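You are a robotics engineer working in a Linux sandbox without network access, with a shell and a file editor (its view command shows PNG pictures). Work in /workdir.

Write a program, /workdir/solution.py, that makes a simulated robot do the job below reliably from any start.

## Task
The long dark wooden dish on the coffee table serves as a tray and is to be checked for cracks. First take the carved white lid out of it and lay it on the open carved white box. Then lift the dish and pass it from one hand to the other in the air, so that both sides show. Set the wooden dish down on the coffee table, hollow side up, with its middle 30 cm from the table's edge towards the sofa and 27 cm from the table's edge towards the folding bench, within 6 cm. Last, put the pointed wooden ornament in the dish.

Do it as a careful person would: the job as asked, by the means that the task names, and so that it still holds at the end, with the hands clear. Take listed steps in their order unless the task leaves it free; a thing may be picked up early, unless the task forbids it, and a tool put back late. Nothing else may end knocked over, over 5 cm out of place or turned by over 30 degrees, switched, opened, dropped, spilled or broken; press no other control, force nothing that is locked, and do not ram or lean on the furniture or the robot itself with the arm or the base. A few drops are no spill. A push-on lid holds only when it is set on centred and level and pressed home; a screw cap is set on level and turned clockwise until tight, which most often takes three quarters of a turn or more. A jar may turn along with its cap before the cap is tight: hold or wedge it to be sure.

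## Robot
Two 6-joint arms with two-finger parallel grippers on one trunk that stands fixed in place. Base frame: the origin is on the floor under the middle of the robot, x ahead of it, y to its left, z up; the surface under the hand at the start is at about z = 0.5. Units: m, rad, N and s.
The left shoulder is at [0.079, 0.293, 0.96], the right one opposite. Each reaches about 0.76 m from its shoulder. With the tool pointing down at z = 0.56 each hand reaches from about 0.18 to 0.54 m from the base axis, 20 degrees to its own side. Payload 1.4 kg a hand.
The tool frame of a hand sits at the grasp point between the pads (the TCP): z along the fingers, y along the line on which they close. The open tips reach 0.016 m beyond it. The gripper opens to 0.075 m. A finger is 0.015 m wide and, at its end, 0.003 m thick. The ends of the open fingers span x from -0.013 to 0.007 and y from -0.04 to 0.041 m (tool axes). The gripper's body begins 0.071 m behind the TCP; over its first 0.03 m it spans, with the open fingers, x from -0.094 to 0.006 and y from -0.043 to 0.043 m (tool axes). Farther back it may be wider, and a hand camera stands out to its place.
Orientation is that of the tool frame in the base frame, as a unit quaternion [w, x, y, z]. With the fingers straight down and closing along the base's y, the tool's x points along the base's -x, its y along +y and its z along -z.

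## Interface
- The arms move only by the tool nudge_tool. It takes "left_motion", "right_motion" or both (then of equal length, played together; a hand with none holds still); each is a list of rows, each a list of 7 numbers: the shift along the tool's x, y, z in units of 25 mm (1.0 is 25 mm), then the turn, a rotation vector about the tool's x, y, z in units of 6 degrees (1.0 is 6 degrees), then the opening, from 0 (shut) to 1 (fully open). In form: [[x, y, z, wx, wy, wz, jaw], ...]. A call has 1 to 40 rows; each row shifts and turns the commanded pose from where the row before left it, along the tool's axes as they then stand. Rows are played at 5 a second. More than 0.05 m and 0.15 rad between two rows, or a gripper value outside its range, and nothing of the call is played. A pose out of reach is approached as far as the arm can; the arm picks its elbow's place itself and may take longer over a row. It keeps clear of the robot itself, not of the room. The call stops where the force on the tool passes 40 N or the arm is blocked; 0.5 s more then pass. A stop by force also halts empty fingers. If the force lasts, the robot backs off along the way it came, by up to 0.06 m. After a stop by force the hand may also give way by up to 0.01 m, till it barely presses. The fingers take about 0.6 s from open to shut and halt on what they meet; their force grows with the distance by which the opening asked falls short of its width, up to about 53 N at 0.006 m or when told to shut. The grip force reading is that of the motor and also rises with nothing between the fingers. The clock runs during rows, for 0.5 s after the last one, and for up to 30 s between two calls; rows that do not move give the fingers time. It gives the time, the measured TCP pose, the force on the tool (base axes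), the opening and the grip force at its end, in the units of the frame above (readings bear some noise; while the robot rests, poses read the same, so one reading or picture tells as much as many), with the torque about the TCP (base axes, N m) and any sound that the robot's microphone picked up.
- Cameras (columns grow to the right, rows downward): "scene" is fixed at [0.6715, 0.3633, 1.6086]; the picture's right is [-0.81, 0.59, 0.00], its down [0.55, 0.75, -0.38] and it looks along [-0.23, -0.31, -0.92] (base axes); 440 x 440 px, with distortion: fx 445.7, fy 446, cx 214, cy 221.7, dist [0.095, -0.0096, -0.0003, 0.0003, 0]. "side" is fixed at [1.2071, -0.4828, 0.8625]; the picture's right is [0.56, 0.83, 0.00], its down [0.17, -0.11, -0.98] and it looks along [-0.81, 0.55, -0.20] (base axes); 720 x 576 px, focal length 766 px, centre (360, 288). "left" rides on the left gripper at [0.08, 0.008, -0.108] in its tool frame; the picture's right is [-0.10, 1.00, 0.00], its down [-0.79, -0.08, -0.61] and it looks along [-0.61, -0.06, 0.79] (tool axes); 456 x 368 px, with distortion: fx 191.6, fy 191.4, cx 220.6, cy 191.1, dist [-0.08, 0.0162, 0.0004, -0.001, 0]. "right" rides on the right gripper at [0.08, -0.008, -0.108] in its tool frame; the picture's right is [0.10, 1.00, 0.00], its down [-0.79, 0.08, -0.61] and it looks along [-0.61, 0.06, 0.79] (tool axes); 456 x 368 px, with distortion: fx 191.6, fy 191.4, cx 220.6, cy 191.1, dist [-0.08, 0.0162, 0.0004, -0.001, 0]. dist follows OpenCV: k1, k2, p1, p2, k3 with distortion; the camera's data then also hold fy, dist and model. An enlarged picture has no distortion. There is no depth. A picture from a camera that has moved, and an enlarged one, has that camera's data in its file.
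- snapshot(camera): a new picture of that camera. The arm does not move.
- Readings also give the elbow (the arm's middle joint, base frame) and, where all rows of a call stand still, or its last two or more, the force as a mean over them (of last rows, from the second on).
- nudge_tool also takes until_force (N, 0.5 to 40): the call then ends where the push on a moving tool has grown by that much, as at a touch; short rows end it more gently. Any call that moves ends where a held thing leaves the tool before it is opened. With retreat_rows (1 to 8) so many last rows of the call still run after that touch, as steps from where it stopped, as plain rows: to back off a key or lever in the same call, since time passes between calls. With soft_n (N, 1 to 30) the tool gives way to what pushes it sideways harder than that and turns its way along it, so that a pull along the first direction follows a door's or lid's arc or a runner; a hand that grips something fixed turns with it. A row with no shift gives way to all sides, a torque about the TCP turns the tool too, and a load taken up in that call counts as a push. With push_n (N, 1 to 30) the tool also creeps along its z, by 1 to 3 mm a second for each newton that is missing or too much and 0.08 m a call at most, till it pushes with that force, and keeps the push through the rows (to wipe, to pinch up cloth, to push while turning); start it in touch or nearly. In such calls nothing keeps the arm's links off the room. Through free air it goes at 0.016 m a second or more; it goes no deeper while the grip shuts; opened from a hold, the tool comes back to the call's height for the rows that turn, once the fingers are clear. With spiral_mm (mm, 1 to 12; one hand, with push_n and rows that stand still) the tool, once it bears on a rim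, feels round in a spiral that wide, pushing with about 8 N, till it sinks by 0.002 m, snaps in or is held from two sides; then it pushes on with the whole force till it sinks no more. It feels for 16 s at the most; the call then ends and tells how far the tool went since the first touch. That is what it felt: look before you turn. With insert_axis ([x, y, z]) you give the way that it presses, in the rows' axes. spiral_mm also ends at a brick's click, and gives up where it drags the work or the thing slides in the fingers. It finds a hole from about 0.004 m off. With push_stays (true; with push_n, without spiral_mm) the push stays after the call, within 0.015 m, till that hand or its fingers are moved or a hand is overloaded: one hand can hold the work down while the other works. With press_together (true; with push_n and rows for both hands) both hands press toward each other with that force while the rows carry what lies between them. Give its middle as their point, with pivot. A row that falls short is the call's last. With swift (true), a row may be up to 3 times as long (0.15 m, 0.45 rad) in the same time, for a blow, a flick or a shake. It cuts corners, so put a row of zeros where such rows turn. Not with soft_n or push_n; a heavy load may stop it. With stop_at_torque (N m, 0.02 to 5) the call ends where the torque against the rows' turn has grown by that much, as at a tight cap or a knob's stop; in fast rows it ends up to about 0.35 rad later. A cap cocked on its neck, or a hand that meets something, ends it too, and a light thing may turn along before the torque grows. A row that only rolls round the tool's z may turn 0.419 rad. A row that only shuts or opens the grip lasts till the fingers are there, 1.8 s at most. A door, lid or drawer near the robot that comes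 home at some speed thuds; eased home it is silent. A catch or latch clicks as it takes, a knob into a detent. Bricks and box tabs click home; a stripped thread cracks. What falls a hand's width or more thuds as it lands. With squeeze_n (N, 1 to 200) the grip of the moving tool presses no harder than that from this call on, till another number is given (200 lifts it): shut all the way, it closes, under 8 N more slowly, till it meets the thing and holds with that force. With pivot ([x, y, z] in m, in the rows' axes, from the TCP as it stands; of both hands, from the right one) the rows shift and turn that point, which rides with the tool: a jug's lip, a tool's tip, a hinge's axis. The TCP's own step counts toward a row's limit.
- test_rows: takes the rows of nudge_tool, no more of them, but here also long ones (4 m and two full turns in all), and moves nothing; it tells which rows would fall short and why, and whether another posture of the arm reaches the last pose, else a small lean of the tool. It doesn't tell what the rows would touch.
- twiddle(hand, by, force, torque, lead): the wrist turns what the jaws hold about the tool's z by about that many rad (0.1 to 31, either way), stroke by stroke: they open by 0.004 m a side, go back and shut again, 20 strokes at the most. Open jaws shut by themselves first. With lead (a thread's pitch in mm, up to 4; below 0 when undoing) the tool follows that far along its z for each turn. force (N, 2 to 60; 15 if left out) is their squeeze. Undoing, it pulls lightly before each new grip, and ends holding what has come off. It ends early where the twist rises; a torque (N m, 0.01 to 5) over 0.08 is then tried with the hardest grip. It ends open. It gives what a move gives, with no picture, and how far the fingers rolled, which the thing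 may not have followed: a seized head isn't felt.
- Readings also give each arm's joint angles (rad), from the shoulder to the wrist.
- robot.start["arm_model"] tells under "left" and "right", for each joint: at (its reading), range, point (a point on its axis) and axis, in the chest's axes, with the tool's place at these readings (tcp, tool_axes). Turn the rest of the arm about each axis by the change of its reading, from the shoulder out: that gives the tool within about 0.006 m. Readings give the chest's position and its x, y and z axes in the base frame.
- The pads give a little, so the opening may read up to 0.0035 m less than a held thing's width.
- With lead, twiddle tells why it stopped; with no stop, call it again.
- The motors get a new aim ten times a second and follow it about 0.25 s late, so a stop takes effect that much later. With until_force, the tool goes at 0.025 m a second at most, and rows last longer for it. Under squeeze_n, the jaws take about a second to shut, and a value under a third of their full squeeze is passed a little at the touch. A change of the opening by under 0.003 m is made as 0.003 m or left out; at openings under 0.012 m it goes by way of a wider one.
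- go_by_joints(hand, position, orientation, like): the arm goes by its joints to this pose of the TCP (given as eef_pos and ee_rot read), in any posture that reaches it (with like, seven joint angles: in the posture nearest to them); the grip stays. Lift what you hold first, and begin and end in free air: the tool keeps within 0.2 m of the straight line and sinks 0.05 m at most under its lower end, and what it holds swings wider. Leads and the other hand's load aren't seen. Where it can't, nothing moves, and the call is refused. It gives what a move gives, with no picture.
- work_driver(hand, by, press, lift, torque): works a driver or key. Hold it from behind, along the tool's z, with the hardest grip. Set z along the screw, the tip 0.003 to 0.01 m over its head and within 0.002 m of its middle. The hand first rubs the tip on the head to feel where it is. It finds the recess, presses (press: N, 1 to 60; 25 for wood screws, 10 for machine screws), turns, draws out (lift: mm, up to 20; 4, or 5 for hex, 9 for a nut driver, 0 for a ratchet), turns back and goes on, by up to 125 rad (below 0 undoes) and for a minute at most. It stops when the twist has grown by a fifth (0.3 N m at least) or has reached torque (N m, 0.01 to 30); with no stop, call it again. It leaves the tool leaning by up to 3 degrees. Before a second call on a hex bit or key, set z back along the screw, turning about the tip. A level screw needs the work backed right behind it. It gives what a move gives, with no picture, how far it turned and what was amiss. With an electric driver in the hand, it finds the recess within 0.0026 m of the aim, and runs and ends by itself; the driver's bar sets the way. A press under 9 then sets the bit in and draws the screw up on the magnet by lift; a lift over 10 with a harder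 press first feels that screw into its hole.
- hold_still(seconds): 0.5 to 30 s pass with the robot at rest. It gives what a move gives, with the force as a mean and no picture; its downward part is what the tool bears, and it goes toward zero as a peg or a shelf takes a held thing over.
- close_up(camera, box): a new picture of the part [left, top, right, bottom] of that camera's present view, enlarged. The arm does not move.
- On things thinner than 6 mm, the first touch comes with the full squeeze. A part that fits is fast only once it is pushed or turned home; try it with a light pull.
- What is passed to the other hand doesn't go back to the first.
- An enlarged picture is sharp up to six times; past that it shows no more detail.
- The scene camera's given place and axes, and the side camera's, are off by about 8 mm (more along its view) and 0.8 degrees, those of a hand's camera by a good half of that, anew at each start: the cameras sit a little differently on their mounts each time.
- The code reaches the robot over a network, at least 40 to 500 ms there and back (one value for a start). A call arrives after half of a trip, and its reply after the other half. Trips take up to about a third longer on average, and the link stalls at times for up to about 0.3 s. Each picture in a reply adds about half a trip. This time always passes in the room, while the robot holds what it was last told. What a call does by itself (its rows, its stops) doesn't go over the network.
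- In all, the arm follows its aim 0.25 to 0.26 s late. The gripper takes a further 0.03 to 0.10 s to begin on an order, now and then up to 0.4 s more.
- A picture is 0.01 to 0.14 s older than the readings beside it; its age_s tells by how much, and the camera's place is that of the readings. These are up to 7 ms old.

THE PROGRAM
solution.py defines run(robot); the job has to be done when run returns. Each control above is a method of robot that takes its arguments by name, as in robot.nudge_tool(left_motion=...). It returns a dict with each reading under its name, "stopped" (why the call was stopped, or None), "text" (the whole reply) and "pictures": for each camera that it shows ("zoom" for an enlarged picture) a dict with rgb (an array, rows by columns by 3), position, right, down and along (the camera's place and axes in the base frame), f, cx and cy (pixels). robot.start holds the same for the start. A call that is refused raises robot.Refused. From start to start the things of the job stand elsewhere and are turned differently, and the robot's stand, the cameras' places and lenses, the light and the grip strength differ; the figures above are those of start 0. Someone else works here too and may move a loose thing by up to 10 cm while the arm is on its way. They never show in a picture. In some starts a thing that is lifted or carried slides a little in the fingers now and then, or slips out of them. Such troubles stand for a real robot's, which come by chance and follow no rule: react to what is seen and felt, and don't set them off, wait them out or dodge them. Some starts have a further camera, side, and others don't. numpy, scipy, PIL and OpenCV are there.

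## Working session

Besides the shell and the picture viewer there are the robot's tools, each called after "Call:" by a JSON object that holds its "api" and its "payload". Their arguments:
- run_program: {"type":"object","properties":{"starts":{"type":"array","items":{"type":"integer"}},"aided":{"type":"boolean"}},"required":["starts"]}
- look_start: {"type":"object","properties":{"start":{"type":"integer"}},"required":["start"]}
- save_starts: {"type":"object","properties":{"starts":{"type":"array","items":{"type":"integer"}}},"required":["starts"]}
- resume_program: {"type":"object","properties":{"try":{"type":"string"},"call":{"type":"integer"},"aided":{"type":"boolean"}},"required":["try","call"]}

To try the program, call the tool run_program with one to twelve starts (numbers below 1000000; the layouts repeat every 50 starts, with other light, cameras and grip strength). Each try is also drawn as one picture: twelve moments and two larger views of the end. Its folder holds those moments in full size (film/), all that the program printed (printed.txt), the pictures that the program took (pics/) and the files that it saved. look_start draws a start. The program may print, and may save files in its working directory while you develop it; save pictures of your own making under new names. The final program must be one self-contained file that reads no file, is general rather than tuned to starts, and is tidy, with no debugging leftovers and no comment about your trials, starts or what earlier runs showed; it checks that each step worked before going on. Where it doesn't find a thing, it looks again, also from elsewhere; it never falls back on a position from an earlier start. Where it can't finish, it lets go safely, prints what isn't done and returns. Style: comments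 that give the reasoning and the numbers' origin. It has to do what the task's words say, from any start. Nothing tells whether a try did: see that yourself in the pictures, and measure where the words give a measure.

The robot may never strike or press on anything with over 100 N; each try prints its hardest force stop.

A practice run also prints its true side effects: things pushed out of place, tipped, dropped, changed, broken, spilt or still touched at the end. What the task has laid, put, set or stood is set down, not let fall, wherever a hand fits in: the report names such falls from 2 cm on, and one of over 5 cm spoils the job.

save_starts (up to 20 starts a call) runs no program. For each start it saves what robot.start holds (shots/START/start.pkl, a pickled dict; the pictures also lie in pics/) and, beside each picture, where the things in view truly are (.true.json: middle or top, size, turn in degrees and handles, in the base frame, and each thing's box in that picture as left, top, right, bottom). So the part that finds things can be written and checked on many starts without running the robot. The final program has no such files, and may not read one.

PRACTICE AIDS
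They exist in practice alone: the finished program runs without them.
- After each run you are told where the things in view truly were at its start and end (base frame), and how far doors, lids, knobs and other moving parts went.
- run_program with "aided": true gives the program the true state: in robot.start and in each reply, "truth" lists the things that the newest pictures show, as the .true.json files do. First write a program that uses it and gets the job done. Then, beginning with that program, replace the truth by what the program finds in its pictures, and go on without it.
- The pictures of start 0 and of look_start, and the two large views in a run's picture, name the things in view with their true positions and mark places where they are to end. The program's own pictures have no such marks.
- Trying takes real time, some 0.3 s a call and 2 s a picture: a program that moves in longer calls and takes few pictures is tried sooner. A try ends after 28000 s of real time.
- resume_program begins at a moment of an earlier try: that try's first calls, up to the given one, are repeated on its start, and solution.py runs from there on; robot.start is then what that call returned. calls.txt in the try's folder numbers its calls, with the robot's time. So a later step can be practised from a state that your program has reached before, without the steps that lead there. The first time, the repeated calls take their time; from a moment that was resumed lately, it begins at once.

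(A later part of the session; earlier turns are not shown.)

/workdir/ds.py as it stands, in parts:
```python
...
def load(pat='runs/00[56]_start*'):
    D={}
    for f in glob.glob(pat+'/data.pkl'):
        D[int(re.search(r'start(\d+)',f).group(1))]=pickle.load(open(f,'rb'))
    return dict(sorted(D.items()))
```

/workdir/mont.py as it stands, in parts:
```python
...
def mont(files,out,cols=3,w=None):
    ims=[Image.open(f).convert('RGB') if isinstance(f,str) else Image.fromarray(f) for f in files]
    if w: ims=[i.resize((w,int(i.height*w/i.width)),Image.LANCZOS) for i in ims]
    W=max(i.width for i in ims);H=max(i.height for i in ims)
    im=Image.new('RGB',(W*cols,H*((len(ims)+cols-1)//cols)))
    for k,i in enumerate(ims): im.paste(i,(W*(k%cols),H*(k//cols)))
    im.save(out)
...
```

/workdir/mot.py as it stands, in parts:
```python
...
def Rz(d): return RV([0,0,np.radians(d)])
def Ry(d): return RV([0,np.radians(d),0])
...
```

Call:
{"api": "run_program", "payload": {"starts": [2,5,6,7,9,13,14,25,35,36], "aided": true}}

```text
start 2: the program ran to its end; ended at 7 s after 7 calls; force stops 0; side effects: none; picture: runs/008_start2/film.png
truly, at the start (base frame, m): carved lid middle [0.495, -0.125, 0.535], turned -90.0 degrees; carved box middle [0.395, 0.101, 0.541], turned -79.0 degrees; wooden dish middle [0.495, -0.125, 0.546], turned -120.0 degrees; coffee table top [0.42, 0.38, 0.5], turned -90.0 degrees; wooden ornament middle [0.565, 0.184, 0.571], turned -172.0 degrees; glass lid middle [0.364, -0.03, 0.628], turned -90.0 degrees; jar candle middle [0.364, -0.03, 0.562], turned 148.0 degrees; glass coaster middle [0.397, 0.101, 0.526], turned -80.0 degrees; glass coaster middle [0.397, 0.102, 0.521], turned -81.0 degrees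; glass coaster middle [0.397, 0.101, 0.516], turned -80.0 degrees; glass coaster middle [0.397, 0.102, 0.511], turned -82.0 degrees; coaster stand middle [0.397, 0.102, 0.523], turned -81.0 degrees
truly, at the end (base frame, m): carved lid middle [0.495, -0.125, 0.535], turned -90.0 degrees; carved box middle [0.395, 0.101, 0.541], turned -79.0 degrees; wooden dish middle [0.495, -0.125, 0.546], turned -120.0 degrees; coffee table top [0.42, 0.38, 0.5], turned -90.0 degrees; wooden ornament middle [0.565, 0.184, 0.571], turned -172.0 degrees

start 5: the program ran to its end; ended at 6 s after 7 calls; force stops 0; side effects: none; picture: runs/008_start5/film.png
truly, at the start (base frame, m): carved lid middle [0.495, -0.175, 0.535], turned -90.0 degrees; carved box middle [0.395, 0.051, 0.541], turned -79.0 degrees; wooden dish middle [0.495, -0.175, 0.546], turned -120.0 degrees; coffee table top [0.42, 0.33, 0.5], turned -90.0 degrees; wooden ornament middle [0.527, 0.122, 0.571], turned -23.0 degrees; glass lid middle [0.364, -0.08, 0.628], turned -90.0 degrees; glass coaster middle [0.397, 0.051, 0.526], turned -80.0 degrees; glass coaster middle [0.397, 0.052, 0.521], turned -81.0 degrees; glass coaster middle [0.397, 0.051, 0.516], turned -80.0 degrees; glass coaster middle [0.397, 0.052, 0.511], turned -82.0 degrees; coaster stand middle [0.397, 0.052, 0.523], turned -81.0 degrees; jar candle middle [0.364, -0.08, 0.562], turned 148.0 degrees
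truly, at the end (base frame, m): carved lid middle [0.495, -0.175, 0.535], turned -90.0 degrees; carved box middle [0.395, 0.051, 0.541], turned -79.0 degrees; wooden dish middle [0.495, -0.175, 0.546], turned -120.0 degrees; coffee table top [0.42, 0.33, 0.5], turned -90.0 degrees; wooden ornament middle [0.527, 0.122, 0.571], turned -23.0 degrees

start 6: the program ran to its end; ended at 6 s after 7 calls; force stops 0; side effects: none; picture: runs/008_start6/film.png
truly, at the start (base frame, m): carved lid middle [0.495, -0.175, 0.535], turned -90.0 degrees; carved box middle [0.395, 0.051, 0.541], turned -79.0 degrees; wooden dish middle [0.495, -0.175, 0.546], turned -120.0 degrees; coffee table top [0.42, 0.33, 0.5], turned -90.0 degrees; wooden ornament middle [0.569, 0.128, 0.571], turned 79.0 degrees; glass lid middle [0.364, -0.08, 0.628], turned -90.0 degrees; jar candle middle [0.364, -0.08, 0.562], turned 148.0 degrees; glass coaster middle [0.397, 0.051, 0.526], turned -80.0 degrees; glass coaster middle [0.397, 0.052, 0.521], turned -81.0 degrees; glass coaster middle [0.397, 0.051, 0.516], turned -80.0 degrees; glass coaster middle [0.397, 0.052, 0.511], turned -82.0 degrees; coaster stand middle [0.397, 0.052, 0.523], turned -81.0 degrees
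truly, at the end (base frame, m): carved lid middle [0.495, -0.175, 0.535], turned -90.0 degrees; carved box middle [0.395, 0.051, 0.541], turned -79.0 degrees; wooden dish middle [0.495, -0.175, 0.546], turned -120.0 degrees; coffee table top [0.42, 0.33, 0.5], turned -90.0 degrees; wooden ornament middle [0.569, 0.128, 0.571], turned 79.0 degrees

start 7: the program ran to its end; ended at 6 s after 7 calls; force stops 0; side effects: none; picture: runs/008_start7/film.png
truly, at the start (base frame, m): carved lid middle [0.495, -0.175, 0.535], turned -90.0 degrees; carved box middle [0.395, 0.051, 0.541], turned -79.0 degrees; wooden dish middle [0.495, -0.175, 0.546], turned -120.0 degrees; coffee table top [0.42, 0.33, 0.5], turned -90.0 degrees; wooden ornament middle [0.606, 0.092, 0.571], turned 34.0 degrees; glass lid middle [0.364, -0.08, 0.628], turned -90.0 degrees; jar candle middle [0.364, -0.08, 0.562], turned 148.0 degrees; glass coaster middle [0.397, 0.051, 0.526], turned -80.0 degrees; glass coaster middle [0.397, 0.052, 0.521], turned -81.0 degrees; glass coaster middle [0.397, 0.051, 0.516], turned -80.0 degrees; glass coaster middle [0.397, 0.052, 0.511], turned -82.0 degrees; coaster stand middle [0.397, 0.052, 0.523], turned -81.0 degrees
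truly, at the end (base frame, m): carved lid middle [0.495, -0.175, 0.535], turned -90.0 degrees; carved box middle [0.395, 0.051, 0.541], turned -79.0 degrees; wooden dish middle [0.495, -0.175, 0.546], turned -120.0 degrees; coffee table top [0.42, 0.33, 0.5], turned -90.0 degrees; wooden ornament middle [0.606, 0.092, 0.571], turned 34.0 degrees

start 9: the program ran to its end; ended at 8 s after 7 calls; force stops 0; side effects: none; picture: runs/008_start9/film.png
truly, at the start (base frame, m): carved lid middle [0.495, -0.175, 0.535], turned -90.0 degrees; carved box middle [0.395, 0.051, 0.541], turned -79.0 degrees; wooden dish middle [0.495, -0.175, 0.546], turned -120.0 degrees; coffee table top [0.42, 0.33, 0.5], turned -90.0 degrees; wooden ornament middle [0.5, 0.174, 0.571], turned 19.0 degrees; glass lid middle [0.364, -0.08, 0.628], turned -90.0 degrees; glass coaster middle [0.397, 0.051, 0.526], turned -80.0 degrees; glass coaster middle [0.397, 0.052, 0.521], turned -81.0 degrees; jar candle middle [0.364, -0.08, 0.562], turned 148.0 degrees; glass coaster middle [0.397, 0.051, 0.516], turned -80.0 degrees; glass coaster middle [0.397, 0.052, 0.511], turned -82.0 degrees; coaster stand middle [0.397, 0.052, 0.523], turned -81.0 degrees
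truly, at the end (base frame, m): carved lid middle [0.495, -0.175, 0.535], turned -90.0 degrees; carved box middle [0.395, 0.051, 0.541], turned -79.0 degrees; wooden dish middle [0.495, -0.175, 0.546], turned -120.0 degrees; coffee table top [0.42, 0.33, 0.5], turned -90.0 degrees; wooden ornament middle [0.5, 0.174, 0.571], turned 19.0 degrees

start 13: the program ran to its end; ended at 7 s after 7 calls; force stops 0; side effects: none; picture: runs/008_start13/film.png
truly, at the start (base frame, m): carved lid middle [0.495, -0.175, 0.535], turned -90.0 degrees; carved box middle [0.395, 0.051, 0.541], turned -79.0 degrees; wooden dish middle [0.495, -0.175, 0.546], turned -120.0 degrees; coffee table top [0.42, 0.33, 0.5], turned -90.0 degrees; wooden ornament middle [0.506, 0.231, 0.571], turned -80.0 degrees; glass lid middle [0.364, -0.08, 0.628], turned -90.0 degrees; glass coaster middle [0.397, 0.051, 0.526], turned -80.0 degrees; glass coaster middle [0.397, 0.052, 0.521], turned -81.0 degrees; glass coaster middle [0.397, 0.051, 0.516], turned -80.0 degrees; glass coaster middle [0.397, 0.052, 0.511], turned -82.0 degrees; coaster stand middle [0.397, 0.052, 0.523], turned -81.0 degrees; jar candle middle [0.364, -0.08, 0.562], turned 148.0 degrees
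truly, at the end (base frame, m): carved lid middle [0.495, -0.175, 0.535], turned -90.0 degrees; carved box middle [0.395, 0.051, 0.541], turned -79.0 degrees; wooden dish middle [0.495, -0.175, 0.546], turned -120.0 degrees; coffee table top [0.42, 0.33, 0.5], turned -90.0 degrees; wooden ornament middle [0.506, 0.231, 0.571], turned -80.0 degrees

start 14: the program ran to its end; ended at 8 s after 7 calls; force stops 0; side effects: none; picture: runs/008_start14/film.png
truly, at the start (base frame, m): carved lid middle [0.545, -0.175, 0.535], turned -90.0 degrees; carved box middle [0.445, 0.051, 0.541], turned -79.0 degrees; wooden dish middle [0.545, -0.175, 0.546], turned -120.0 degrees; coffee table top [0.47, 0.33, 0.5], turned -90.0 degrees; wooden ornament middle [0.634, 0.21, 0.571], turned -51.0 degrees; glass lid middle [0.414, -0.08, 0.628], turned -90.0 degrees; jar candle middle [0.414, -0.08, 0.562], turned 148.0 degrees; glass coaster middle [0.447, 0.051, 0.526], turned -80.0 degrees; glass coaster middle [0.447, 0.052, 0.521], turned -81.0 degrees; glass coaster middle [0.447, 0.051, 0.516], turned -80.0 degrees; glass coaster middle [0.447, 0.052, 0.511], turned -82.0 degrees; coaster stand middle [0.447, 0.052, 0.523], turned -81.0 degrees
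truly, at the end (base frame, m): carved lid middle [0.545, -0.175, 0.535], turned -90.0 degrees; carved box middle [0.445, 0.051, 0.541], turned -79.0 degrees; wooden dish middle [0.545, -0.175, 0.546], turned -120.0 degrees; coffee table top [0.47, 0.33, 0.5], turned -90.0 degrees; wooden ornament middle [0.634, 0.21, 0.571], turned -51.0 degrees

start 25: the program ran to its end; ended at 10 s after 7 calls; force stops 0; side effects: none; picture: runs/008_start25/film.png
truly, at the start (base frame, m): carved lid middle [0.545, -0.225, 0.535], turned -90.0 degrees; carved box middle [0.445, 0.001, 0.541], turned -79.0 degrees; wooden dish middle [0.545, -0.225, 0.546], turned -120.0 degrees; coffee table top [0.47, 0.28, 0.5], turned -90.0 degrees; wooden ornament middle [0.678, 0.071, 0.571], turned 82.0 degrees; glass coaster middle [0.447, 0.001, 0.526], turned -80.0 degrees; glass lid middle [0.414, -0.13, 0.628], turned -90.0 degrees; glass coaster middle [0.447, 0.002, 0.521], turned -81.0 degrees; glass coaster middle [0.447, 0.001, 0.516], turned -80.0 degrees; glass coaster middle [0.447, 0.002, 0.511], turned -82.0 degrees; coaster stand middle [0.447, 0.002, 0.523], turned -81.0 degrees; jar candle middle [0.414, -0.13, 0.562], turned 148.0 degrees
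truly, at the end (base frame, m): carved lid middle [0.545, -0.225, 0.535], turned -90.0 degrees; carved box middle [0.445, 0.001, 0.541], turned -79.0 degrees; wooden dish middle [0.545, -0.225, 0.546], turned -120.0 degrees; coffee table top [0.47, 0.28, 0.5], turned -90.0 degrees; wooden ornament middle [0.678, 0.071, 0.571], turned 82.0 degrees

start 35: the program ran to its end; ended at 7 s after 7 calls; force stops 0; side effects: none; picture: runs/008_start35/film.png
truly, at the start (base frame, m): carved lid middle [0.495, -0.225, 0.535], turned -90.0 degrees; carved box middle [0.395, 0.001, 0.541], turned -79.0 degrees; wooden dish middle [0.495, -0.225, 0.546], turned -120.0 degrees; coffee table top [0.42, 0.28, 0.5], turned -90.0 degrees; wooden ornament middle [0.618, 0.114, 0.571], turned -1.0 degrees; glass lid middle [0.364, -0.13, 0.628], turned -90.0 degrees; glass coaster middle [0.397, 0.001, 0.526], turned -80.0 degrees; glass coaster middle [0.397, 0.002, 0.521], turned -81.0 degrees; jar candle middle [0.364, -0.13, 0.562], turned 148.0 degrees; glass coaster middle [0.397, 0.001, 0.516], turned -80.0 degrees; glass coaster middle [0.397, 0.002, 0.511], turned -82.0 degrees; coaster stand middle [0.397, 0.002, 0.523], turned -81.0 degrees
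truly, at the end (base frame, m): carved lid middle [0.495, -0.225, 0.535], turned -90.0 degrees; carved box middle [0.395, 0.001, 0.541], turned -79.0 degrees; wooden dish middle [0.495, -0.225, 0.546], turned -120.0 degrees; coffee table top [0.42, 0.28, 0.5], turned -90.0 degrees; wooden ornament middle [0.618, 0.114, 0.571], turned -1.0 degrees

start 36: the program ran to its end; ended at 6 s after 7 calls; force stops 0; side effects: none; picture: runs/008_start36/film.png
truly, at the start (base frame, m): carved lid middle [0.495, -0.275, 0.535], turned -90.0 degrees; carved box middle [0.395, -0.049, 0.541], turned -79.0 degrees; wooden dish middle [0.495, -0.275, 0.546], turned -120.0 degrees; coffee table top [0.42, 0.23, 0.5], turned -90.0 degrees; wooden ornament middle [0.59, 0.055, 0.571], turned 62.0 degrees; glass lid middle [0.364, -0.18, 0.628], turned -90.0 degrees; jar candle middle [0.364, -0.18, 0.562], turned 148.0 degrees; glass coaster middle [0.397, -0.049, 0.526], turned -80.0 degrees; glass coaster middle [0.397, -0.048, 0.521], turned -81.0 degrees; glass coaster middle [0.397, -0.049, 0.516], turned -80.0 degrees; glass coaster middle [0.397, -0.048, 0.511], turned -82.0 degrees; coaster stand middle [0.397, -0.048, 0.523], turned -81.0 degrees
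truly, at the end (base frame, m): carved lid middle [0.495, -0.275, 0.535], turned -90.0 degrees; carved box middle [0.395, -0.049, 0.541], turned -79.0 degrees; wooden dish middle [0.495, -0.275, 0.546], turned -120.0 degrees; coffee table top [0.42, 0.23, 0.5], turned -90.0 degrees; wooden ornament middle [0.59, 0.055, 0.571], turned 62.0 degrees
```

```bash
cd /workdir; head -8 runs/008_start2/dbg.txt; python3 -c "
import pickle,mont,glob
Ls=[pickle.load(open(f,'rb')) for f in sorted(glob.glob('runs/008*/log.pkl'))]
mont.mont([L[k][2]['rgb'] for k in (0,1) for L in Ls[:3]+Ls[7:8]],'v/a.png',4,400)"
```

```text
time: 4.6
left_eef_pos: [0.2015, 0.5493, 0.8796]
left_ee_rot: [-0.145, -0.49, 0.855, -0.087]
left_wrist_force: [-2.0, -4.7, 0.0]
left_wrist_torque: [0.02, -0.06, 0.05]
left_finger_gap: 0.075
left_grip_force: 0.0
left_joint angles: [-1.054, 0.607, 0.0, 1.548, 1.325, 1.569, -0.012]
```

View /workdir/v/a.png

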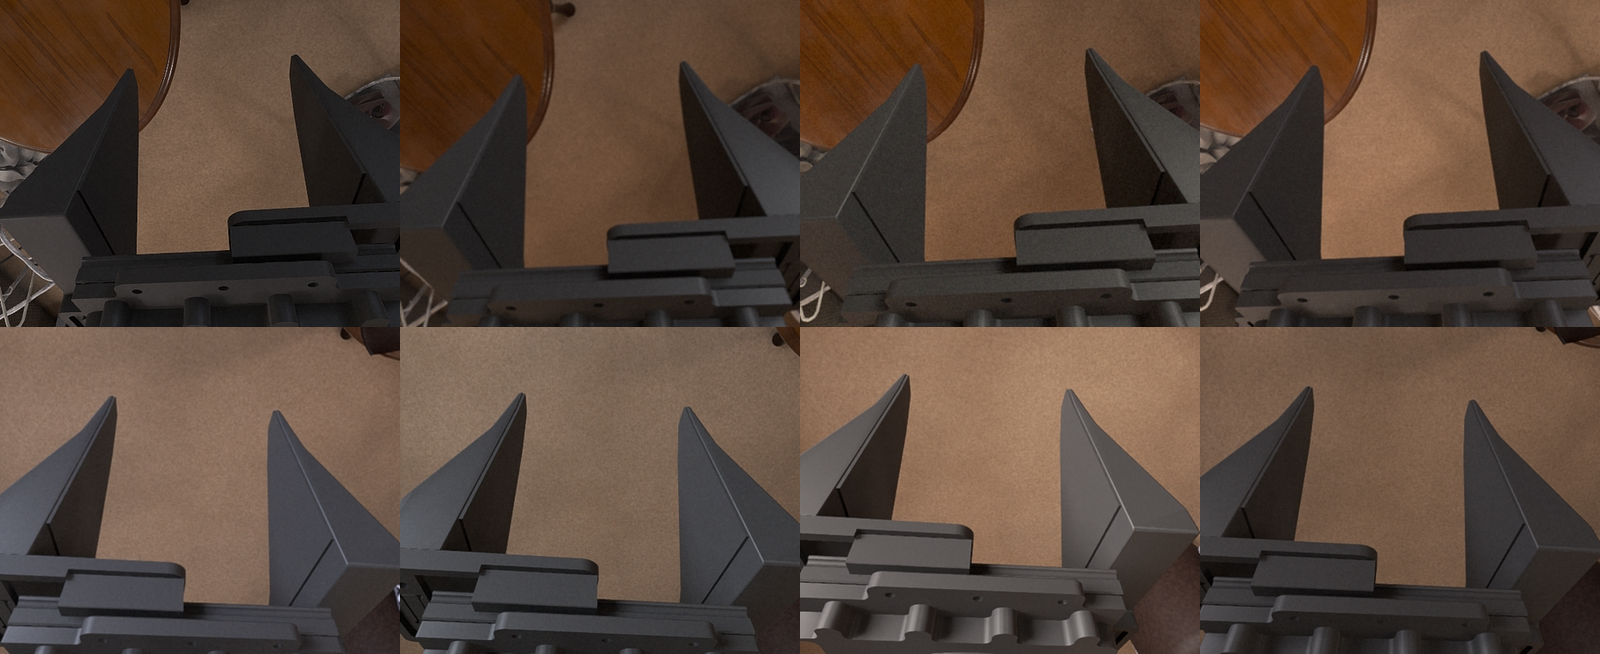

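```bash
cd /workdir
mkdir -p src; cat > src/p1_geometry.py <<'EOF'
import cv2
import numpy as np
from scipy.ndimage import gaussian_filter1d, map_coordinates
from scipy.spatial.transform import Rotation

# --------------------------------------------------------------------------------------
# Geometry. Poses are 4 x 4 matrices; lengths in m, angles in degrees unless said.
# --------------------------------------------------------------------------------------

X, Y, Z = np.eye(3)
DOWN = np.diag([-1.0, 1.0, -1.0])  # fingers straight down, closing along the base's y


def unit(v):
    v = np.asarray(v, float)
    return v / np.maximum(np.linalg.norm(v, axis=-1, keepdims=True), 1e-12)


def from_rotvec(v):
    return cv2.Rodrigues(np.asarray(v, float))[0]


def to_rotvec(R):
    return Rotation.from_matrix(R).as_rotvec()


def turn(axis, degrees):
    return from_rotvec(unit(axis) * np.radians(degrees))


def pose(p=(0, 0, 0), R=None):
    T = np.eye(4)
    T[:3, 3] = p
    if R is not None:
        T[:3, :3] = R
    return T


def inv(T):
    return pose(-T[:3, :3].T @ T[:3, 3], T[:3, :3].T)


def apply(T, points):
    return np.asarray(points, float) @ T[:3, :3].T + T[:3, 3]


def shifted(T, by):
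    return pose(by) @ T


def about(point, R):
    """The motion that turns by R about a point."""
    return pose(point - R @ point, R)


def between(A, B, share):
    """The pose a share of the way from A to B, going straight and turning evenly."""
    swing = to_rotvec(A[:3, :3].T @ B[:3, :3])
    return pose(A[:3, 3] + share * (B[:3, 3] - A[:3, 3]), A[:3, :3] @ from_rotvec(share * swing))


def apart(A, B):
    """Distance and angle between two poses."""
    angle = np.linalg.norm(to_rotvec(A[:3, :3].T @ B[:3, :3]))
    return np.linalg.norm(A[:3, 3] - B[:3, 3]), np.degrees(angle)


def axes_from(z, y):
    """The rotation with this z axis whose y axis is nearest to the given one."""
    z = unit(z)
    x = unit(np.cross(y, z))
    return np.column_stack([x, np.cross(z, x), z])


def heading(T):
    return np.degrees(np.arctan2(T[1, 0], T[0, 0]))


def lean(T):
    """Angle between a pose's z axis and the vertical."""
    return np.degrees(np.arccos(np.clip(T[2, 2], -1, 1)))


def on_table(x, y, z, yaw=0.0):
    return pose((x, y, z), turn(Z, yaw))
EOF
cat > src/p3_vision.py <<'EOF'


# --------------------------------------------------------------------------------------
# Vision: the known shapes are matched to the edges in a picture.
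# --------------------------------------------------------------------------------------

class View:
    """A picture without distortion, with its camera's pose."""

    def __init__(self, rgb, camera, K, valid=None):
        self.rgb, self.camera, self.K = rgb, camera, K
        self.valid = np.ones(rgb.shape[:2], np.uint8) if valid is None else valid
        self.eye = camera[:3, 3]
        self._features = {}

    @staticmethod
    def of(picture):
        axes = np.column_stack([picture["right"], picture["down"], picture["along"]])
        camera = pose(picture["position"], Rotation.from_matrix(axes).as_matrix())
        K = np.array([[picture["f"], 0, picture["cx"]],
                      [0, picture.get("fy", picture["f"]), picture["cy"]], [0, 0, 1]])
        rgb, valid = np.asarray(picture["rgb"], np.uint8), None
        if picture.get("dist") is not None:
            dist = np.asarray(picture["dist"], float)
            valid = cv2.undistort(np.full(rgb.shape[:2], 255, np.uint8), K, dist) // 255
            rgb = cv2.undistort(rgb, K, dist)
        return View(rgb.astype(np.float32), camera, K, valid)

    def depth(self, points):
        return (np.asarray(points) - self.eye) @ self.camera[:3, 2]

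    def project(self, points):
        v = (np.asarray(points) - self.eye) @ self.camera[:3, :3] @ self.K.T
        return v[..., :2] / np.maximum(v[..., 2:], 1e-3)

    def ray(self, uv):
        return unit(self.camera[:3, :3] @ np.linalg.solve(self.K, [uv[0], uv[1], 1.0]))

    def at_height(self, uv, z):
        ray = self.ray(uv)
        return self.eye + ray * (z - self.eye[2]) / ray[2]

    def feature(self, kind):
        if kind not in self._features:
            self._features[kind] = kind(self.rgb).astype(np.float32)
        return self._features[kind]

    def cover(self, shape, T):
        """The pixels that a shape at pose T covers."""
        mask = np.zeros(self.valid.shape, np.uint8)
        corners = apply(T, shape.corners)
        ahead = self.depth(corners) > 0.01
        uv = np.round(np.clip(self.project(corners), -4000, 4000) * 16).astype(np.int32)
        for face in shape.faces:
            if ahead[face].all():
                cv2.fillPoly(mask, [uv[face]], 1, shift=4)
        return mask

    def hide(self, shape, T, margin=3):
        """Leave out what lies behind a shape, and a margin of so many pixels."""
        grown = cv2.dilate(self.cover(shape, T), np.ones((2 * margin + 1,) * 2, np.uint8))
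        self.valid = self.valid * (1 - grown)

    def aimed(self, point, half, pixel, axes=None):
        """The same view through a camera turned to these axes, `pixel` metres a pixel at
        `point`. Looking straight down, a level thing looks alike wherever it stands."""
        if axes is None:
            axes = axes_from(point - self.eye, self.camera[:3, 1])
        v = (point - self.eye) @ axes
        f, n = v[2] / pixel, int(half / pixel)
        K = np.array([[f, 0, n - f * v[0] / v[2]], [0, f, n - f * v[1] / v[2]], [0, 0, 1]])
        H = self.K @ self.camera[:3, :3].T @ axes @ np.linalg.inv(K)
        shrink = pixel * self.K[0, 0] / max(self.depth(point), 0.05)
        rgb = cv2.GaussianBlur(self.rgb, (0, 0), 0.4 * shrink) if shrink > 1.3 else self.rgb
        size, flags = (2 * n + 1,) * 2, cv2.INTER_LINEAR | cv2.WARP_INVERSE_MAP
        valid = cv2.warpPerspective(self.valid * 255, H, size, flags=flags) // 255
        rows, cols = np.indices(size)
        valid *= H[2, 0] * cols + H[2, 1] * rows + H[2, 2] > 0
        rgb = cv2.warpPerspective(rgb, H, size, flags=flags, borderMode=cv2.BORDER_REPLICATE)
        return View(rgb, pose(self.eye, axes), K, valid)


def sample(image, uv):
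    return map_coordinates(image, [uv[..., 1], uv[..., 0]], order=0, cval=0)


def outline(view, shape, T):
    """The shape's edge points that show in a view: their places in the shape's frame,
    their pixels, and the picture's direction in which the shape's feature falls."""
    points = apply(T, shape.points)
    uv = view.project(points)
    along = unit(view.project(points + 1e-4 * shape.tangents @ T[:3, :3].T) - uv)
    normal = np.column_stack([-along[:, 1], along[:, 0]])
    side = np.zeros(len(uv))
    free = ~shape.facing.any(axis=1)
    if free.any():  # an edge of the mesh shows where it has the shape on one side only
        mask = view.cover(shape, T).astype(float)
        side = (sample(mask, uv - 1.6 * normal) - sample(mask, uv + 1.6 * normal)) * free
    marked = ~free & (np.sum(unit(view.eye - points) * (shape.facing @ T[:3, :3].T), axis=1) > 0.1)
    falls = view.project(points + 1e-4 * shape.falls @ T[:3, :3].T) - uv
    side[marked] = np.sign(np.sum(falls * normal, axis=1))[marked]
    keep = (side != 0) & (view.depth(points) > 0.03)
    keep &= (sample(view.valid, uv + 2 * normal) > 0) & (sample(view.valid, uv - 2 * normal) > 0)
    return shape.points[keep], uv[keep], (normal * side[:, None])[keep]


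def find_steps(view, shape, uv, normal, span):
    """Along each normal, the offset (px) and height of the feature's best step down."""
    offsets = np.arange(-span - 2, span + 2.1, 0.5)
    along = np.column_stack([normal[:, 1], -normal[:, 0]])
    lines = uv[:, None] + offsets[None, :, None] * normal[:, None]
    image = view.feature(shape.feature)
    profile = np.mean([map_coordinates(image, (lines + a * along[:, None]).transpose(2, 0, 1)[::-1],
                                       order=1, mode="nearest") for a in (-2, -1, 0, 1, 2)], axis=0)
    # 6 turns the slope of a step blurred over about 3 px back into the step's height.
    slope = -6 * gaussian_filter1d(profile, 1.6, axis=1, order=1) * sample(view.valid, lines)
    liked = np.sqrt(np.maximum(slope, 0)) * np.exp(-0.5 * (offsets / (1.2 * span)) ** 2)
    liked[:, 1:-1] *= (slope[:, 1:-1] >= slope[:, :-2]) & (slope[:, 1:-1] >= slope[:, 2:])
    best = np.argmax(liked[:, 2:-2], axis=1) + 2
    rows = np.arange(len(uv))
    before, peak, after = slope[rows, best - 1], slope[rows, best], slope[rows, best + 1]
    fraction = np.clip(0.5 * (before - after) / np.minimum(before - 2 * peak + after, -1e-9), -1, 1)
    return offsets[best] + 0.5 * fraction, peak * (liked[rows, best] > 0)


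class Fit:
    """A fitted pose, the share of the visible edge points that met an edge, and their count."""

    def __init__(self, T, share, count):
        self.T, self.share, self.count = T, share, count


def fit(views, shape, T, spread, pivot=None, spans=(6, 4, 2.5, 2), prior=None):
    """Refine pose T. `spread` is how far it may be off the prior pose (m along, then degrees
    about, the base axes through the pivot); that holds what the picture leaves open."""
    prior = T if prior is None else prior
    pivot = prior[:3, 3] if pivot is None else pivot
    stiffness = 1 / np.r_[spread[:3], np.radians(spread[3:])] ** 2
    share = count = 0
    for span in spans:
        seen = []
        for view in views:
            points, uv, normal = outline(view, shape, T)
            if len(points):
                offset, height = find_steps(view, shape, uv, normal, span)
                weight = np.clip(height / shape.step - 0.3, 0, 1)
                seen.append((view, points, uv + offset[:, None] * normal, normal, weight))
        count = sum(len(s[1]) for s in seen)
        if count < 8:
            return Fit(T, 0.0, count)
        for _ in range(4):
            errors, slopes, weights = [], [], []
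            for view, points, target, normal, weight in seen:
                world = apply(T, points)
                uv = view.project(world)
                moves = [np.broadcast_to(a, world.shape) for a in (X, Y, Z)]
                moves += [np.cross(a, world - pivot) for a in (X, Y, Z)]
                slopes.append(np.column_stack([np.sum((view.project(world + 1e-5 * m) - uv) * normal,
                                                      axis=1) / 1e-5 for m in moves]))
                errors.append(np.sum((target - uv) * normal, axis=1))
                weights.append(weight)
            error, J, weight = np.concatenate(errors), np.vstack(slopes), np.concatenate(weights)
            share = np.mean(weight * np.exp(-0.5 * (error / 1.3) ** 2))
            # Neighbouring points err alike, so all of them count as 60 readings of 1 px at most.
            weight = weight / (1 + (error / (0.35 * span)) ** 2) * min(1, 60 / count)
            motion = T @ inv(prior)
            strayed = np.r_[apply(motion, pivot) - pivot, to_rotvec(motion[:3, :3])]
            step = np.linalg.solve(J.T @ (J * weight[:, None]) + np.diag(stiffness),
                                   J.T @ (error * weight) - stiffness * strayed)
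            T = shifted(about(pivot, from_rotvec(step[3:])) @ T, step[:3])
    return Fit(T, share, count)


def sweep(view, shape, poses, reach, keep=4, level=True):
    """Slide each pose's outline over the view by up to `reach` px. Returns the best few
    poses, moved level to where they match, or else across the line of sight."""
    image = cv2.GaussianBlur(view.feature(shape.feature), (0, 0), 1.1)
    fall = -np.dstack([cv2.Sobel(image, cv2.CV_32F, 1, 0), cv2.Sobel(image, cv2.CV_32F, 0, 1)]) / 8
    # Only an edge's direction should count, once it is as steep as the shape's usual step.
    fall /= np.linalg.norm(fall, axis=2, keepdims=True) + shape.step / 3
    fall *= cv2.erode(view.valid, np.ones((5, 5), np.uint8))[..., None]
    fall = cv2.copyMakeBorder(fall, *(reach,) * 4, cv2.BORDER_CONSTANT)
    whole = View(view.rgb, view.camera, view.K)
    found = []
    for T in poses:
        _, uv, normal = outline(whole, shape, T)
        if len(uv) < 8:
            continue
        uv = np.round(uv).astype(int)
        (left, top), (right, bottom) = uv.min(axis=0), uv.max(axis=0)
        template = np.zeros((bottom - top + 1, right - left + 1, 2), np.float32)
        np.add.at(template, (uv[:, 1] - top, uv[:, 0] - left), normal / len(uv))
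        window = fall[top:bottom + 2 * reach + 1, left:right + 2 * reach + 1]
        score = cv2.matchTemplate(window, template, cv2.TM_CCORR)
        row, col = np.unravel_index(np.argmax(score), score.shape)
        middle = apply(T, shape.middle)
        there = view.project(middle) + (col - reach, row - reach)
        if level:
            place = view.at_height(there, middle[2])
        else:
            place = view.eye + view.ray(there) * np.linalg.norm(middle - view.eye)
        found.append((score[row, col], shifted(T, place - middle)))
    found.sort(key=lambda f: -f[0])
    return [T for _, T in found[:keep]]
EOF
cat > f1.py <<'EOF'
import pickle,glob,mont
exec(open('src/p1_geometry.py').read()); exec(open('src/p3_vision.py').read())
from scipy.optimize import least_squares
np.set_printoptions(precision=4,suppress=True,linewidth=170)
Ls=[pickle.load(open(f,'rb')) for f in sorted(glob.glob('runs/008*/log.pkl'))]
def toolview(l):
    v=View.of(l[2]); p,R=l[3][l[1]]; return View(v.rgb,inv(pose(p,R))@v.camera,v.K,v.valid)
def grey(rgb): return np.log((rgb[...,2]+10)/(rgb[...,0]+10))
if __name__=='__main__':
  for L in Ls[:3]:
    for k in (0,1,4):
        v=toolview(L[k]); print(L[k][1],v.eye,v.camera[:3,2],L[k][5][L[k][1]+'_finger_gap'],v.K[0,0])
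  ims=[]
  for k,sg in ((0,-1),(1,1)):
    acc=[0,0]
    for L in Ls:
        v=toolview(L[k]); F=v.feature(grey)
        a,b=np.meshgrid(np.arange(-0.05,0.03,0.0002),np.arange(0.03,-0.06,-0.0002))
        P=np.stack([a,a*0+sg*0.0375,b],-1); uv=v.project(P).astype(np.float32); acc[0]=acc[0]+cv2.remap(v.rgb,uv[...,0],uv[...,1],1)/len(Ls)
        P=np.stack([a*0+0.006,sg*(a+0.06),b],-1); uv=v.project(P).astype(np.float32); acc[1]=acc[1]+cv2.remap(v.rgb,uv[...,0],uv[...,1],1)/len(Ls)
    for im in acc:
        im=np.clip(im*1.6,0,255).astype(np.uint8); im[::50,::3]=255; im[::3,::50]=255; ims.append(im)
  mont.mont(ims,'v/a.png',4)
EOF
python3 f1.py
```

```text
left [ 0.0792  0.0084 -0.1074] [-0.6081 -0.0619  0.7914] 0.0749 341.2
right [ 0.0795 -0.0065 -0.1074] [-0.6113  0.0597  0.7891] 0.0749 341.2
right [ 0.0794 -0.0064 -0.1075] [-0.6102  0.0584  0.7901] 0.0307 341.2
left [ 0.0797  0.0074 -0.1074] [-0.6098 -0.0588  0.7904] 0.075 341.2
right [ 0.0794 -0.0087 -0.1079] [-0.6074  0.0586  0.7923] 0.075 341.2
right [ 0.0791 -0.0087 -0.1078] [-0.6072  0.0589  0.7924] 0.0302 341.2
left [ 0.0797  0.0071 -0.1073] [-0.6104 -0.0597  0.7899] 0.075 341.2
right [ 0.0804 -0.0089 -0.1067] [-0.6099  0.0606  0.7902] 0.075 341.2
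right [ 0.0803 -0.009  -0.1068] [-0.6098  0.0611  0.7902] 0.0301 341.2
```

View /workdir/v/a.png

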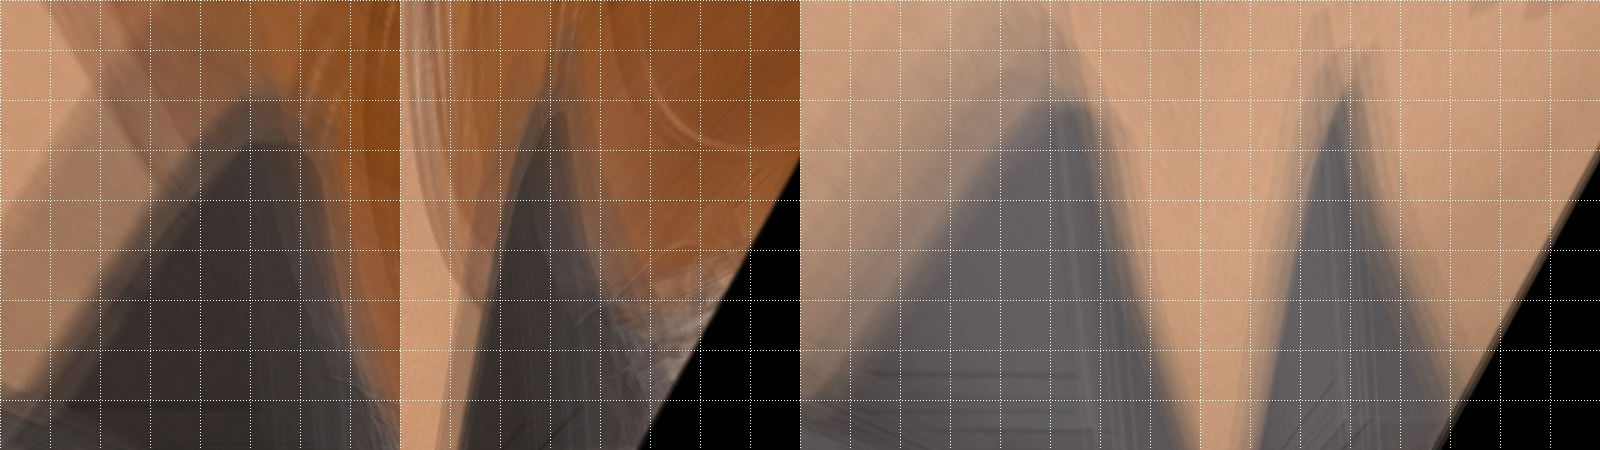

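```bash
cd /workdir; cat > src/p2_shapes.py <<'EOF'


# --------------------------------------------------------------------------------------
# Shapes. All dimensions were measured in enlarged pictures from several sides. Each
# shape's frame has its origin in the middle of its foot, z up and x along its length.
# --------------------------------------------------------------------------------------

def whiteness(rgb):
    """The carved stone is the only thing on the table that gives back much blue."""
    return np.log(rgb[..., 2] + 12)


def greyness(rgb):
    """Grey fingers against brown carpet or wood, however they are lit."""
    return np.log((rgb[..., 2] + 10) / (rgb[..., 0] + 10))


def darkness(rgb):
    """The dish lacks the brown of table and carpet; a white gleam on it hardly counts."""
    return -np.log(np.maximum(rgb[..., 0] - 0.7 * rgb[..., 2], 0) + 10)


def woodiness(rgb):
    """The table top is a much deeper brown than the carpet."""
    return -greyness(rgb)


def yellowness(rgb):
    """The ornament's wood has more green in it than the table's, and less blue than the rest."""
    red, green, blue = np.moveaxis(cv2.GaussianBlur(rgb, (0, 0), 0.7), -1, 0)
    return (green - 0.42 * red - 0.58 * blue) / (0.3 * red + 6)


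class Shape:
    """A mesh with points along its edges. `feature` is a picture quantity that is higher on
    the thing than around it, typically by `step`."""

    def __init__(self, lofts, spacing, feature=None, step=0.0):
        self.feature, self.step, self.spacing = feature, step, spacing
        self.corners, self.faces, self._edges = np.zeros((0, 3)), [], []
        for rings in lofts:
            self._add_loft(np.asarray(rings, float))
        self.middle = (self.corners.min(axis=0) + self.corners.max(axis=0)) / 2
        self.radius = np.linalg.norm(self.corners - self.middle, axis=1).max()
        self._spread_points()

    def _add_loft(self, rings):
        """A closed body through rings with equally many corners."""
        index = len(self.corners) + np.arange(rings[..., 0].size).reshape(rings.shape[:2])
        self.corners = np.vstack([self.corners, rings.reshape(-1, 3)])
        faces = [index[0, ::-1], index[-1]]
        for a, b in zip(index, index[1:]):
            faces += list(np.column_stack([a, np.roll(a, -1), np.roll(b, -1), b]))
        self.faces += faces
        beside = {}
        for face in faces:
            ring = self.corners[face]
            normal = unit(np.cross(ring, np.roll(ring, -1, axis=0)).sum(axis=0))
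            for ends in zip(face, np.roll(face, -1)):
                beside.setdefault(tuple(sorted(ends)), []).append(normal)
        self._edges += [(*self.corners[list(ends)], *normals, np.zeros(3))
                        for ends, normals in beside.items()]

    def marked(self, polygons):
        """Add openings in an upward face (corners anticlockwise): darker inside."""
        for ring in polygons:
            self._edges += [(a, b, Z, Z, unit(np.cross(Z, b - a)))
                            for a, b in zip(ring, np.roll(ring, -1, axis=0))]
        self._spread_points()
        return self

    def _spread_points(self):
        rows = []
        for a, b, *rest in self._edges:
            n = max(1, round(np.linalg.norm(b - a) / self.spacing))
            rows += [(a + (b - a) * (k + 0.5) / n, unit(b - a), *rest) for k in range(n)]
        self.points, self.tangents, self.face_a, self.face_b, self.falls = np.swapaxes(rows, 0, 1)


def rectangle(half_x, half_y, z, x=0.0):
    return np.array([(x + a * half_x, b * half_y, z) for a, b in ((1, 1), (-1, 1), (-1, -1), (1, -1))])


def block(half_x, half_y, low, high, x=0.0):
    return [rectangle(half_x, half_y, low, x), rectangle(half_x, half_y, high, x)]


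def diamonds(near, widest, far, half, first):
    one = np.array([(near, 0, 0), (widest, -half, 0), (far, 0, 0), (widest, half, 0)])
    return [apply(on_table(0, 0, LID_HIGH, first + 45 * k), one) for k in range(8)]


LID_HALF, LID_HIGH = 0.034, 0.007  # the plate; a shallow plug under it is not modelled
LID = Shape([block(LID_HALF, LID_HALF, 0, LID_HIGH)], 0.004, whiteness, 0.35).marked(
    diamonds(0.0045, 0.013, 0.021, 0.0038, 0) + diamonds(0.0205, 0.026, 0.031, 0.0038, 22.5))

BOX_HALF, BOX_HIGH = 0.0335, 0.025
BOX_FOOT = 0.029  # it stands on a stack of coasters this high
BOX = Shape([block(BOX_HALF, BOX_HALF, 0, BOX_HIGH)], 0.004, whiteness, 0.3).marked(
    [rectangle(0.0295, 0.0295, BOX_HIGH)])

DISH_HALF, DISH_WALL, DISH_HOLLOW = 0.2165, 0.005, 0.012


def dish_half_width(x):
    return 0.062 - 0.035 * np.abs(x / DISH_HALF) ** 2.5


def dish_surface(x, y):
    """Height of the hollow side: the rim rises to both ends, each section is a parabola."""
    rim = 0.0364 + 0.057 * np.abs(x / DISH_HALF) ** 1.77
    return rim - DISH_HOLLOW * (1 - (y / dish_half_width(x)) ** 2)


def dish_section(x):
    y = dish_half_width(x) * np.linspace(-1, 1, 7)
    top = np.column_stack([np.full(7, x), y, dish_surface(x, y)])
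    return np.vstack([top, top[::-1] * (1, 0.98, 1) - DISH_WALL * Z])


DISH = Shape([[dish_section(x) for x in np.linspace(-DISH_HALF, DISH_HALF, 25)]]
             + [block(0.006, 0.037, 0, 0.022, x) for x in (-0.05, 0.05)], 0.008, darkness, 0.4)

ORNAMENT_HALF = 0.015  # half its thickness, along y
ORNAMENT_PROFILE = [(-0.036, 0), (0.029, 0), (0.0325, 0.0385), (0.0357, 0.0626), (0.036, 0.0865),
                    (0.0256, 0.1135), (0.012, 0.133), (0.0024, 0.142), (-0.0058, 0.1335),
                    (-0.0086, 0.115), (-0.015, 0.104), (-0.026, 0.0895), (-0.0252, 0.0616),
                    (-0.0272, 0.0376)]
ORNAMENT = Shape([[[(x, y, z) for x, z in ORNAMENT_PROFILE]
                   for y in (-ORNAMENT_HALF, ORNAMENT_HALF)]], 0.004, yellowness, 0.12)

TABLE_Z = 0.5
TABLE_HALF = (0.30, 0.47)  # an ellipse, its long axis across the robot's front
TABLE = Shape([[[(TABLE_HALF[0] * np.cos(a), TABLE_HALF[1] * np.sin(a), z)
                 for a in np.radians(np.arange(0, 360, 4))] for z in (-0.018, -0.01)]],
              0.02, woodiness, 0.2)

JAW = 0.075  # the full opening
# A finger's sections in the tool's frame: z, back and front x, then inner and outer y
# counted from the pad. It is a triangular plate with a rib on its outside.
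FINGER = np.array([
    (0.016, -0.001, 0.005, 0.0, 0.001),
    (0.010, -0.007, 0.006, 0.0, 0.003),
    (0.000, -0.013, 0.006, 0.0, 0.005),
    (-0.012, -0.020, 0.006, 0.0003, 0.009),
    (-0.030, -0.032, 0.006, 0.001, 0.017),
    (-0.050, -0.048, 0.006, 0.002, 0.026)])


def finger_lofts(gap, sections=FINGER):
    return [[[(x, side * (gap / 2 + y), z) for x, y in
              ((back, inner), (front, inner), (front, outer), (back, inner + 0.001))]
             for z, back, front, inner, outer in sections] for side in (-1, 1)]


def gripper_shape(gap):
    """All of a hand that its own camera sees."""
    return Shape(finger_lofts(gap) + [block(0.052, gap / 2 + 0.032, -0.1, -0.048, -0.044)], 1.0)
EOF
python3 - <<'EOF'
s=open('/workdir/src/p3_vision.py').read()
a=s.index('def outline'); b=s.index('def find_steps')
s=s[:a]+'''def outline(view, shape, T):
    """The shape's edge points that show in a view: their places in the shape's frame,
    their pixels, and the picture's direction in which the shape's feature falls."""
    to_eye = unit(apply(inv(T), view.eye) - shape.points)
    a, b = np.sum(to_eye * shape.face_a, axis=1), np.sum(to_eye * shape.face_b, axis=1)
    marked = shape.falls.any(axis=1)
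    # The contour runs where a face turned to the eye meets one turned away.
    chosen = np.where(marked, a > 0.1, a * b < 0)
    own, marked = shape.points[chosen], marked[chosen]
    points = apply(T, own)
    uv = view.project(points)
    along = unit(view.project(apply(T, own + 1e-4 * shape.tangents[chosen])) - uv)
    normal = np.column_stack([-along[:, 1], along[:, 0]])
    mask = view.cover(shape, T).astype(float)
    side = sample(mask, uv - normal) - sample(mask, uv + 1.8 * normal)
    side = np.where(side > 0, 1, sample(mask, uv - 1.8 * normal) - sample(mask, uv + normal))
    falls = view.project(apply(T, own + 1e-4 * shape.falls[chosen])) - uv
    side = np.where(marked, np.sign(np.sum(falls * normal, axis=1)), side)
    keep = (side != 0) & (view.depth(points) > 0.03)
    keep &= (sample(view.valid, uv + 2 * normal) > 0) & (sample(view.valid, uv - 2 * normal) > 0)
    return own[keep], uv[keep], (normal * side[:, None])[keep]


'''+s[b:]
s=s.replace('''    side = sample(mask, uv - normal) - sample(mask, uv + 1.8 * normal)
    side = np.where(side > 0, 1, sample(mask, uv - 1.8 * normal) - sample(mask, uv + normal))
''','''    side = sample(mask, uv - 1.8 * normal) - sample(mask, uv + 1.8 * normal)
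''')
open('/workdir/src/p3_vision.py','w').write(s)
EOF
cat > dev.py <<'EOF'
import pickle,glob,mont,re,time,sys
for f in sorted(glob.glob('src/p[123]*.py')): exec(open(f).read())
np.set_printoptions(precision=4,suppress=True,linewidth=170)
def toolview(l):
    v=View.of(l[2]); p,R=l[3][l[1]]; return View(v.rgb,inv(pose(p,R))@v.camera,v.K,v.valid)
def draw(v,shape,T,im=None,col=(0,255,0),gain=1.5):
    im=np.clip(v.rgb*gain,0,255).astype(np.uint8) if im is None else im
    for p in outline(v,shape,T)[1]: cv2.circle(im,tuple(np.round(p*8).astype(int)),6,col,-1,shift=3)
    return im
def six(T): return np.r_[T[:3,3]*1000,np.degrees(to_rotvec(T[:3,:3]))].round(1)
def true_pose(t):
    c=t['centre']; z=t['foot_top_z'][0]
    if t['name']=='carved lid': z=t['foot_top_z'][1]-LID_HIGH
    return on_table(c[0],c[1],z,t['yaw'])
EOF
cat > f2.py <<'EOF'
from dev import *
from scipy.optimize import least_squares
L=pickle.load(open('runs/007_start0/log.pkl','rb'))
for l in L:
    if l[1]=='right': v=toolview(l); print(l[0],v.eye,v.camera[:3,2])
Ls=[pickle.load(open(f,'rb')) for f in sorted(glob.glob('runs/008*/log.pkl'))]
G=[]
for L in Ls:
    for ks in ((0,),(1,4)):
        vs=[]
        for k in ks:
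            v=toolview(L[k]); gap=L[k][5][L[k][1]+'_finger_gap']
            v.hide(Shape([block(0.052,0.1,-0.1,-0.05,-0.044)],1),np.eye(4)); vs.append((v,gap))
        G.append(vs)
S=FINGER.copy()
def shp(S,gap): return Shape(finger_lofts(gap,S),0.002,greyness,0.2)
Ts=[]
for vs in G:
    v,gap=vs[0]; sh=shp(S,gap)
    T=sweep(v,sh,[np.eye(4)],30,level=False)[0]
    Ts.append(fit([v],sh,T,[.004]*3+[.45]*3,pivot=v.eye,prior=np.eye(4),spans=(8,6,4,3)).T)
# joint fit: outline points as barycentric combinations of corners
def bary(sh,pts):
    E=np.array([(e[0],e[1]) for e in sh._edges]); W=np.zeros((len(pts),len(sh.corners)))
    for i,p in enumerate(pts):
        d=E[:,1]-E[:,0]; t=np.clip(((p-E[:,0])*d).sum(1)/(d*d).sum(1),0,1); k=np.argmin(np.linalg.norm(E[:,0]+t[:,None]*d-p,axis=1))
        W[i,np.argmin(np.linalg.norm(sh.corners-E[k,0],axis=1))]+=1-t[k]; W[i,np.argmin(np.linalg.norm(sh.corners-E[k,1],axis=1))]+=t[k]
    return W
for it in range(4):
    obs=[]
    for gi,vs in enumerate(G):
        for v,gap in vs:
            sh=shp(S,gap); p,uv,n=outline(v,sh,Ts[gi]); o,h=find_steps(v,sh,uv,n,[6,4,3,3][it]); k=h>0.12
            obs.append((gi,v,gap,bary(sh,p[k]),(uv+o[:,None]*n)[k],n[k]))
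    def unpack(x):
        S2=FINGER.copy(); S2[:,[1,2,4]]+=x[:18].reshape(6,3); S2[3:,3]+=x[18:21]
        return S2,[shifted(about(G[i][0][0].eye,from_rotvec(y[3:])),y[:3]) for i,y in enumerate(x[21:].reshape(-1,6))]
    def res(x):
        S2,T2=unpack(x); r=[]
        for gi,v,gap,W,q,n in obs:
            e=((v.project(apply(T2[gi],W@np.array(finger_lofts(gap,S2)).reshape(-1,3)))-q)*n).sum(1); r.append(np.sign(e)*np.sqrt(np.log1p(e*e)))
        y=x[21:].reshape(-1,6)
        return np.r_[np.concatenate(r),x[:18]/np.tile([0.004,0.0003,0.003],6),x[18:21]/0.001,(y[:,:3]/0.004).ravel(),(y[:,3:]/0.008).ravel(),y.mean(0)/0.0003]
    if it==0: x=np.r_[np.zeros(21),np.concatenate([np.r_[apply(T,g[0][0].eye)-g[0][0].eye,to_rotvec(T[:3,:3])] for T,g in zip(Ts,G)])]
    r=least_squares(res,x,x_scale=0.002,max_nfev=12); x=r.x; S,Ts=unpack(x); print(np.median(np.abs(r.fun)))
print(S); print(np.array([six(T) for T in Ts]).std(0),np.array([six(T) for T in Ts]).mean(0))
mont.mont([draw(G[i][k][0],shp(S,G[i][k][1]),Ts[i]) for i,k in ((0,0),(1,0),(1,1),(4,0))],'v/a.png',4)
EOF
time python3 f2.py
```

```text
far [ 0.0797 -0.009  -0.1065] [-0.611   0.0583  0.7895]
full0.1 [ 0.0789 -0.0089 -0.1073] [-0.6091  0.0592  0.7909]
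zoom0.1 [ 0.079  -0.0089 -0.1072] [-0.6091  0.0592  0.7909]
full0.05 [ 0.0795 -0.0088 -0.107 ] [-0.6103  0.0566  0.7901]
zoom0.05 [ 0.0795 -0.0088 -0.107 ] [-0.6103  0.0565  0.7901]
full0.03 [ 0.0794 -0.0089 -0.1069] [-0.611   0.0598  0.7894]
zoom0.03 [ 0.0794 -0.0089 -0.1069] [-0.6109  0.0598  0.7894]
shut [ 0.0795 -0.009  -0.1068] [-0.6106  0.0589  0.7897]
0.3090639805362273
0.3015623125694428
0.2992202019144657
0.302290770641198
[[ 0.016  -0.0009  0.0058  0.      0.0025]
 [ 0.01   -0.0082  0.0062  0.      0.0034]
 [ 0.     -0.0164  0.0059  0.      0.0054]
 [-0.012  -0.0325  0.0063  0.002   0.0075]
 [-0.03   -0.0395  0.0061  0.0003  0.0155]
 [-0.05   -0.048   0.006   0.002   0.024 ]]
[4.58   3.0363 4.0445 0.318  0.3008 0.1931] [ 1.05  -0.49  -1.375  0.03   0.005  0.015]
real	0m19.910s
user	0m29.076s
sys	0m0.244s
```

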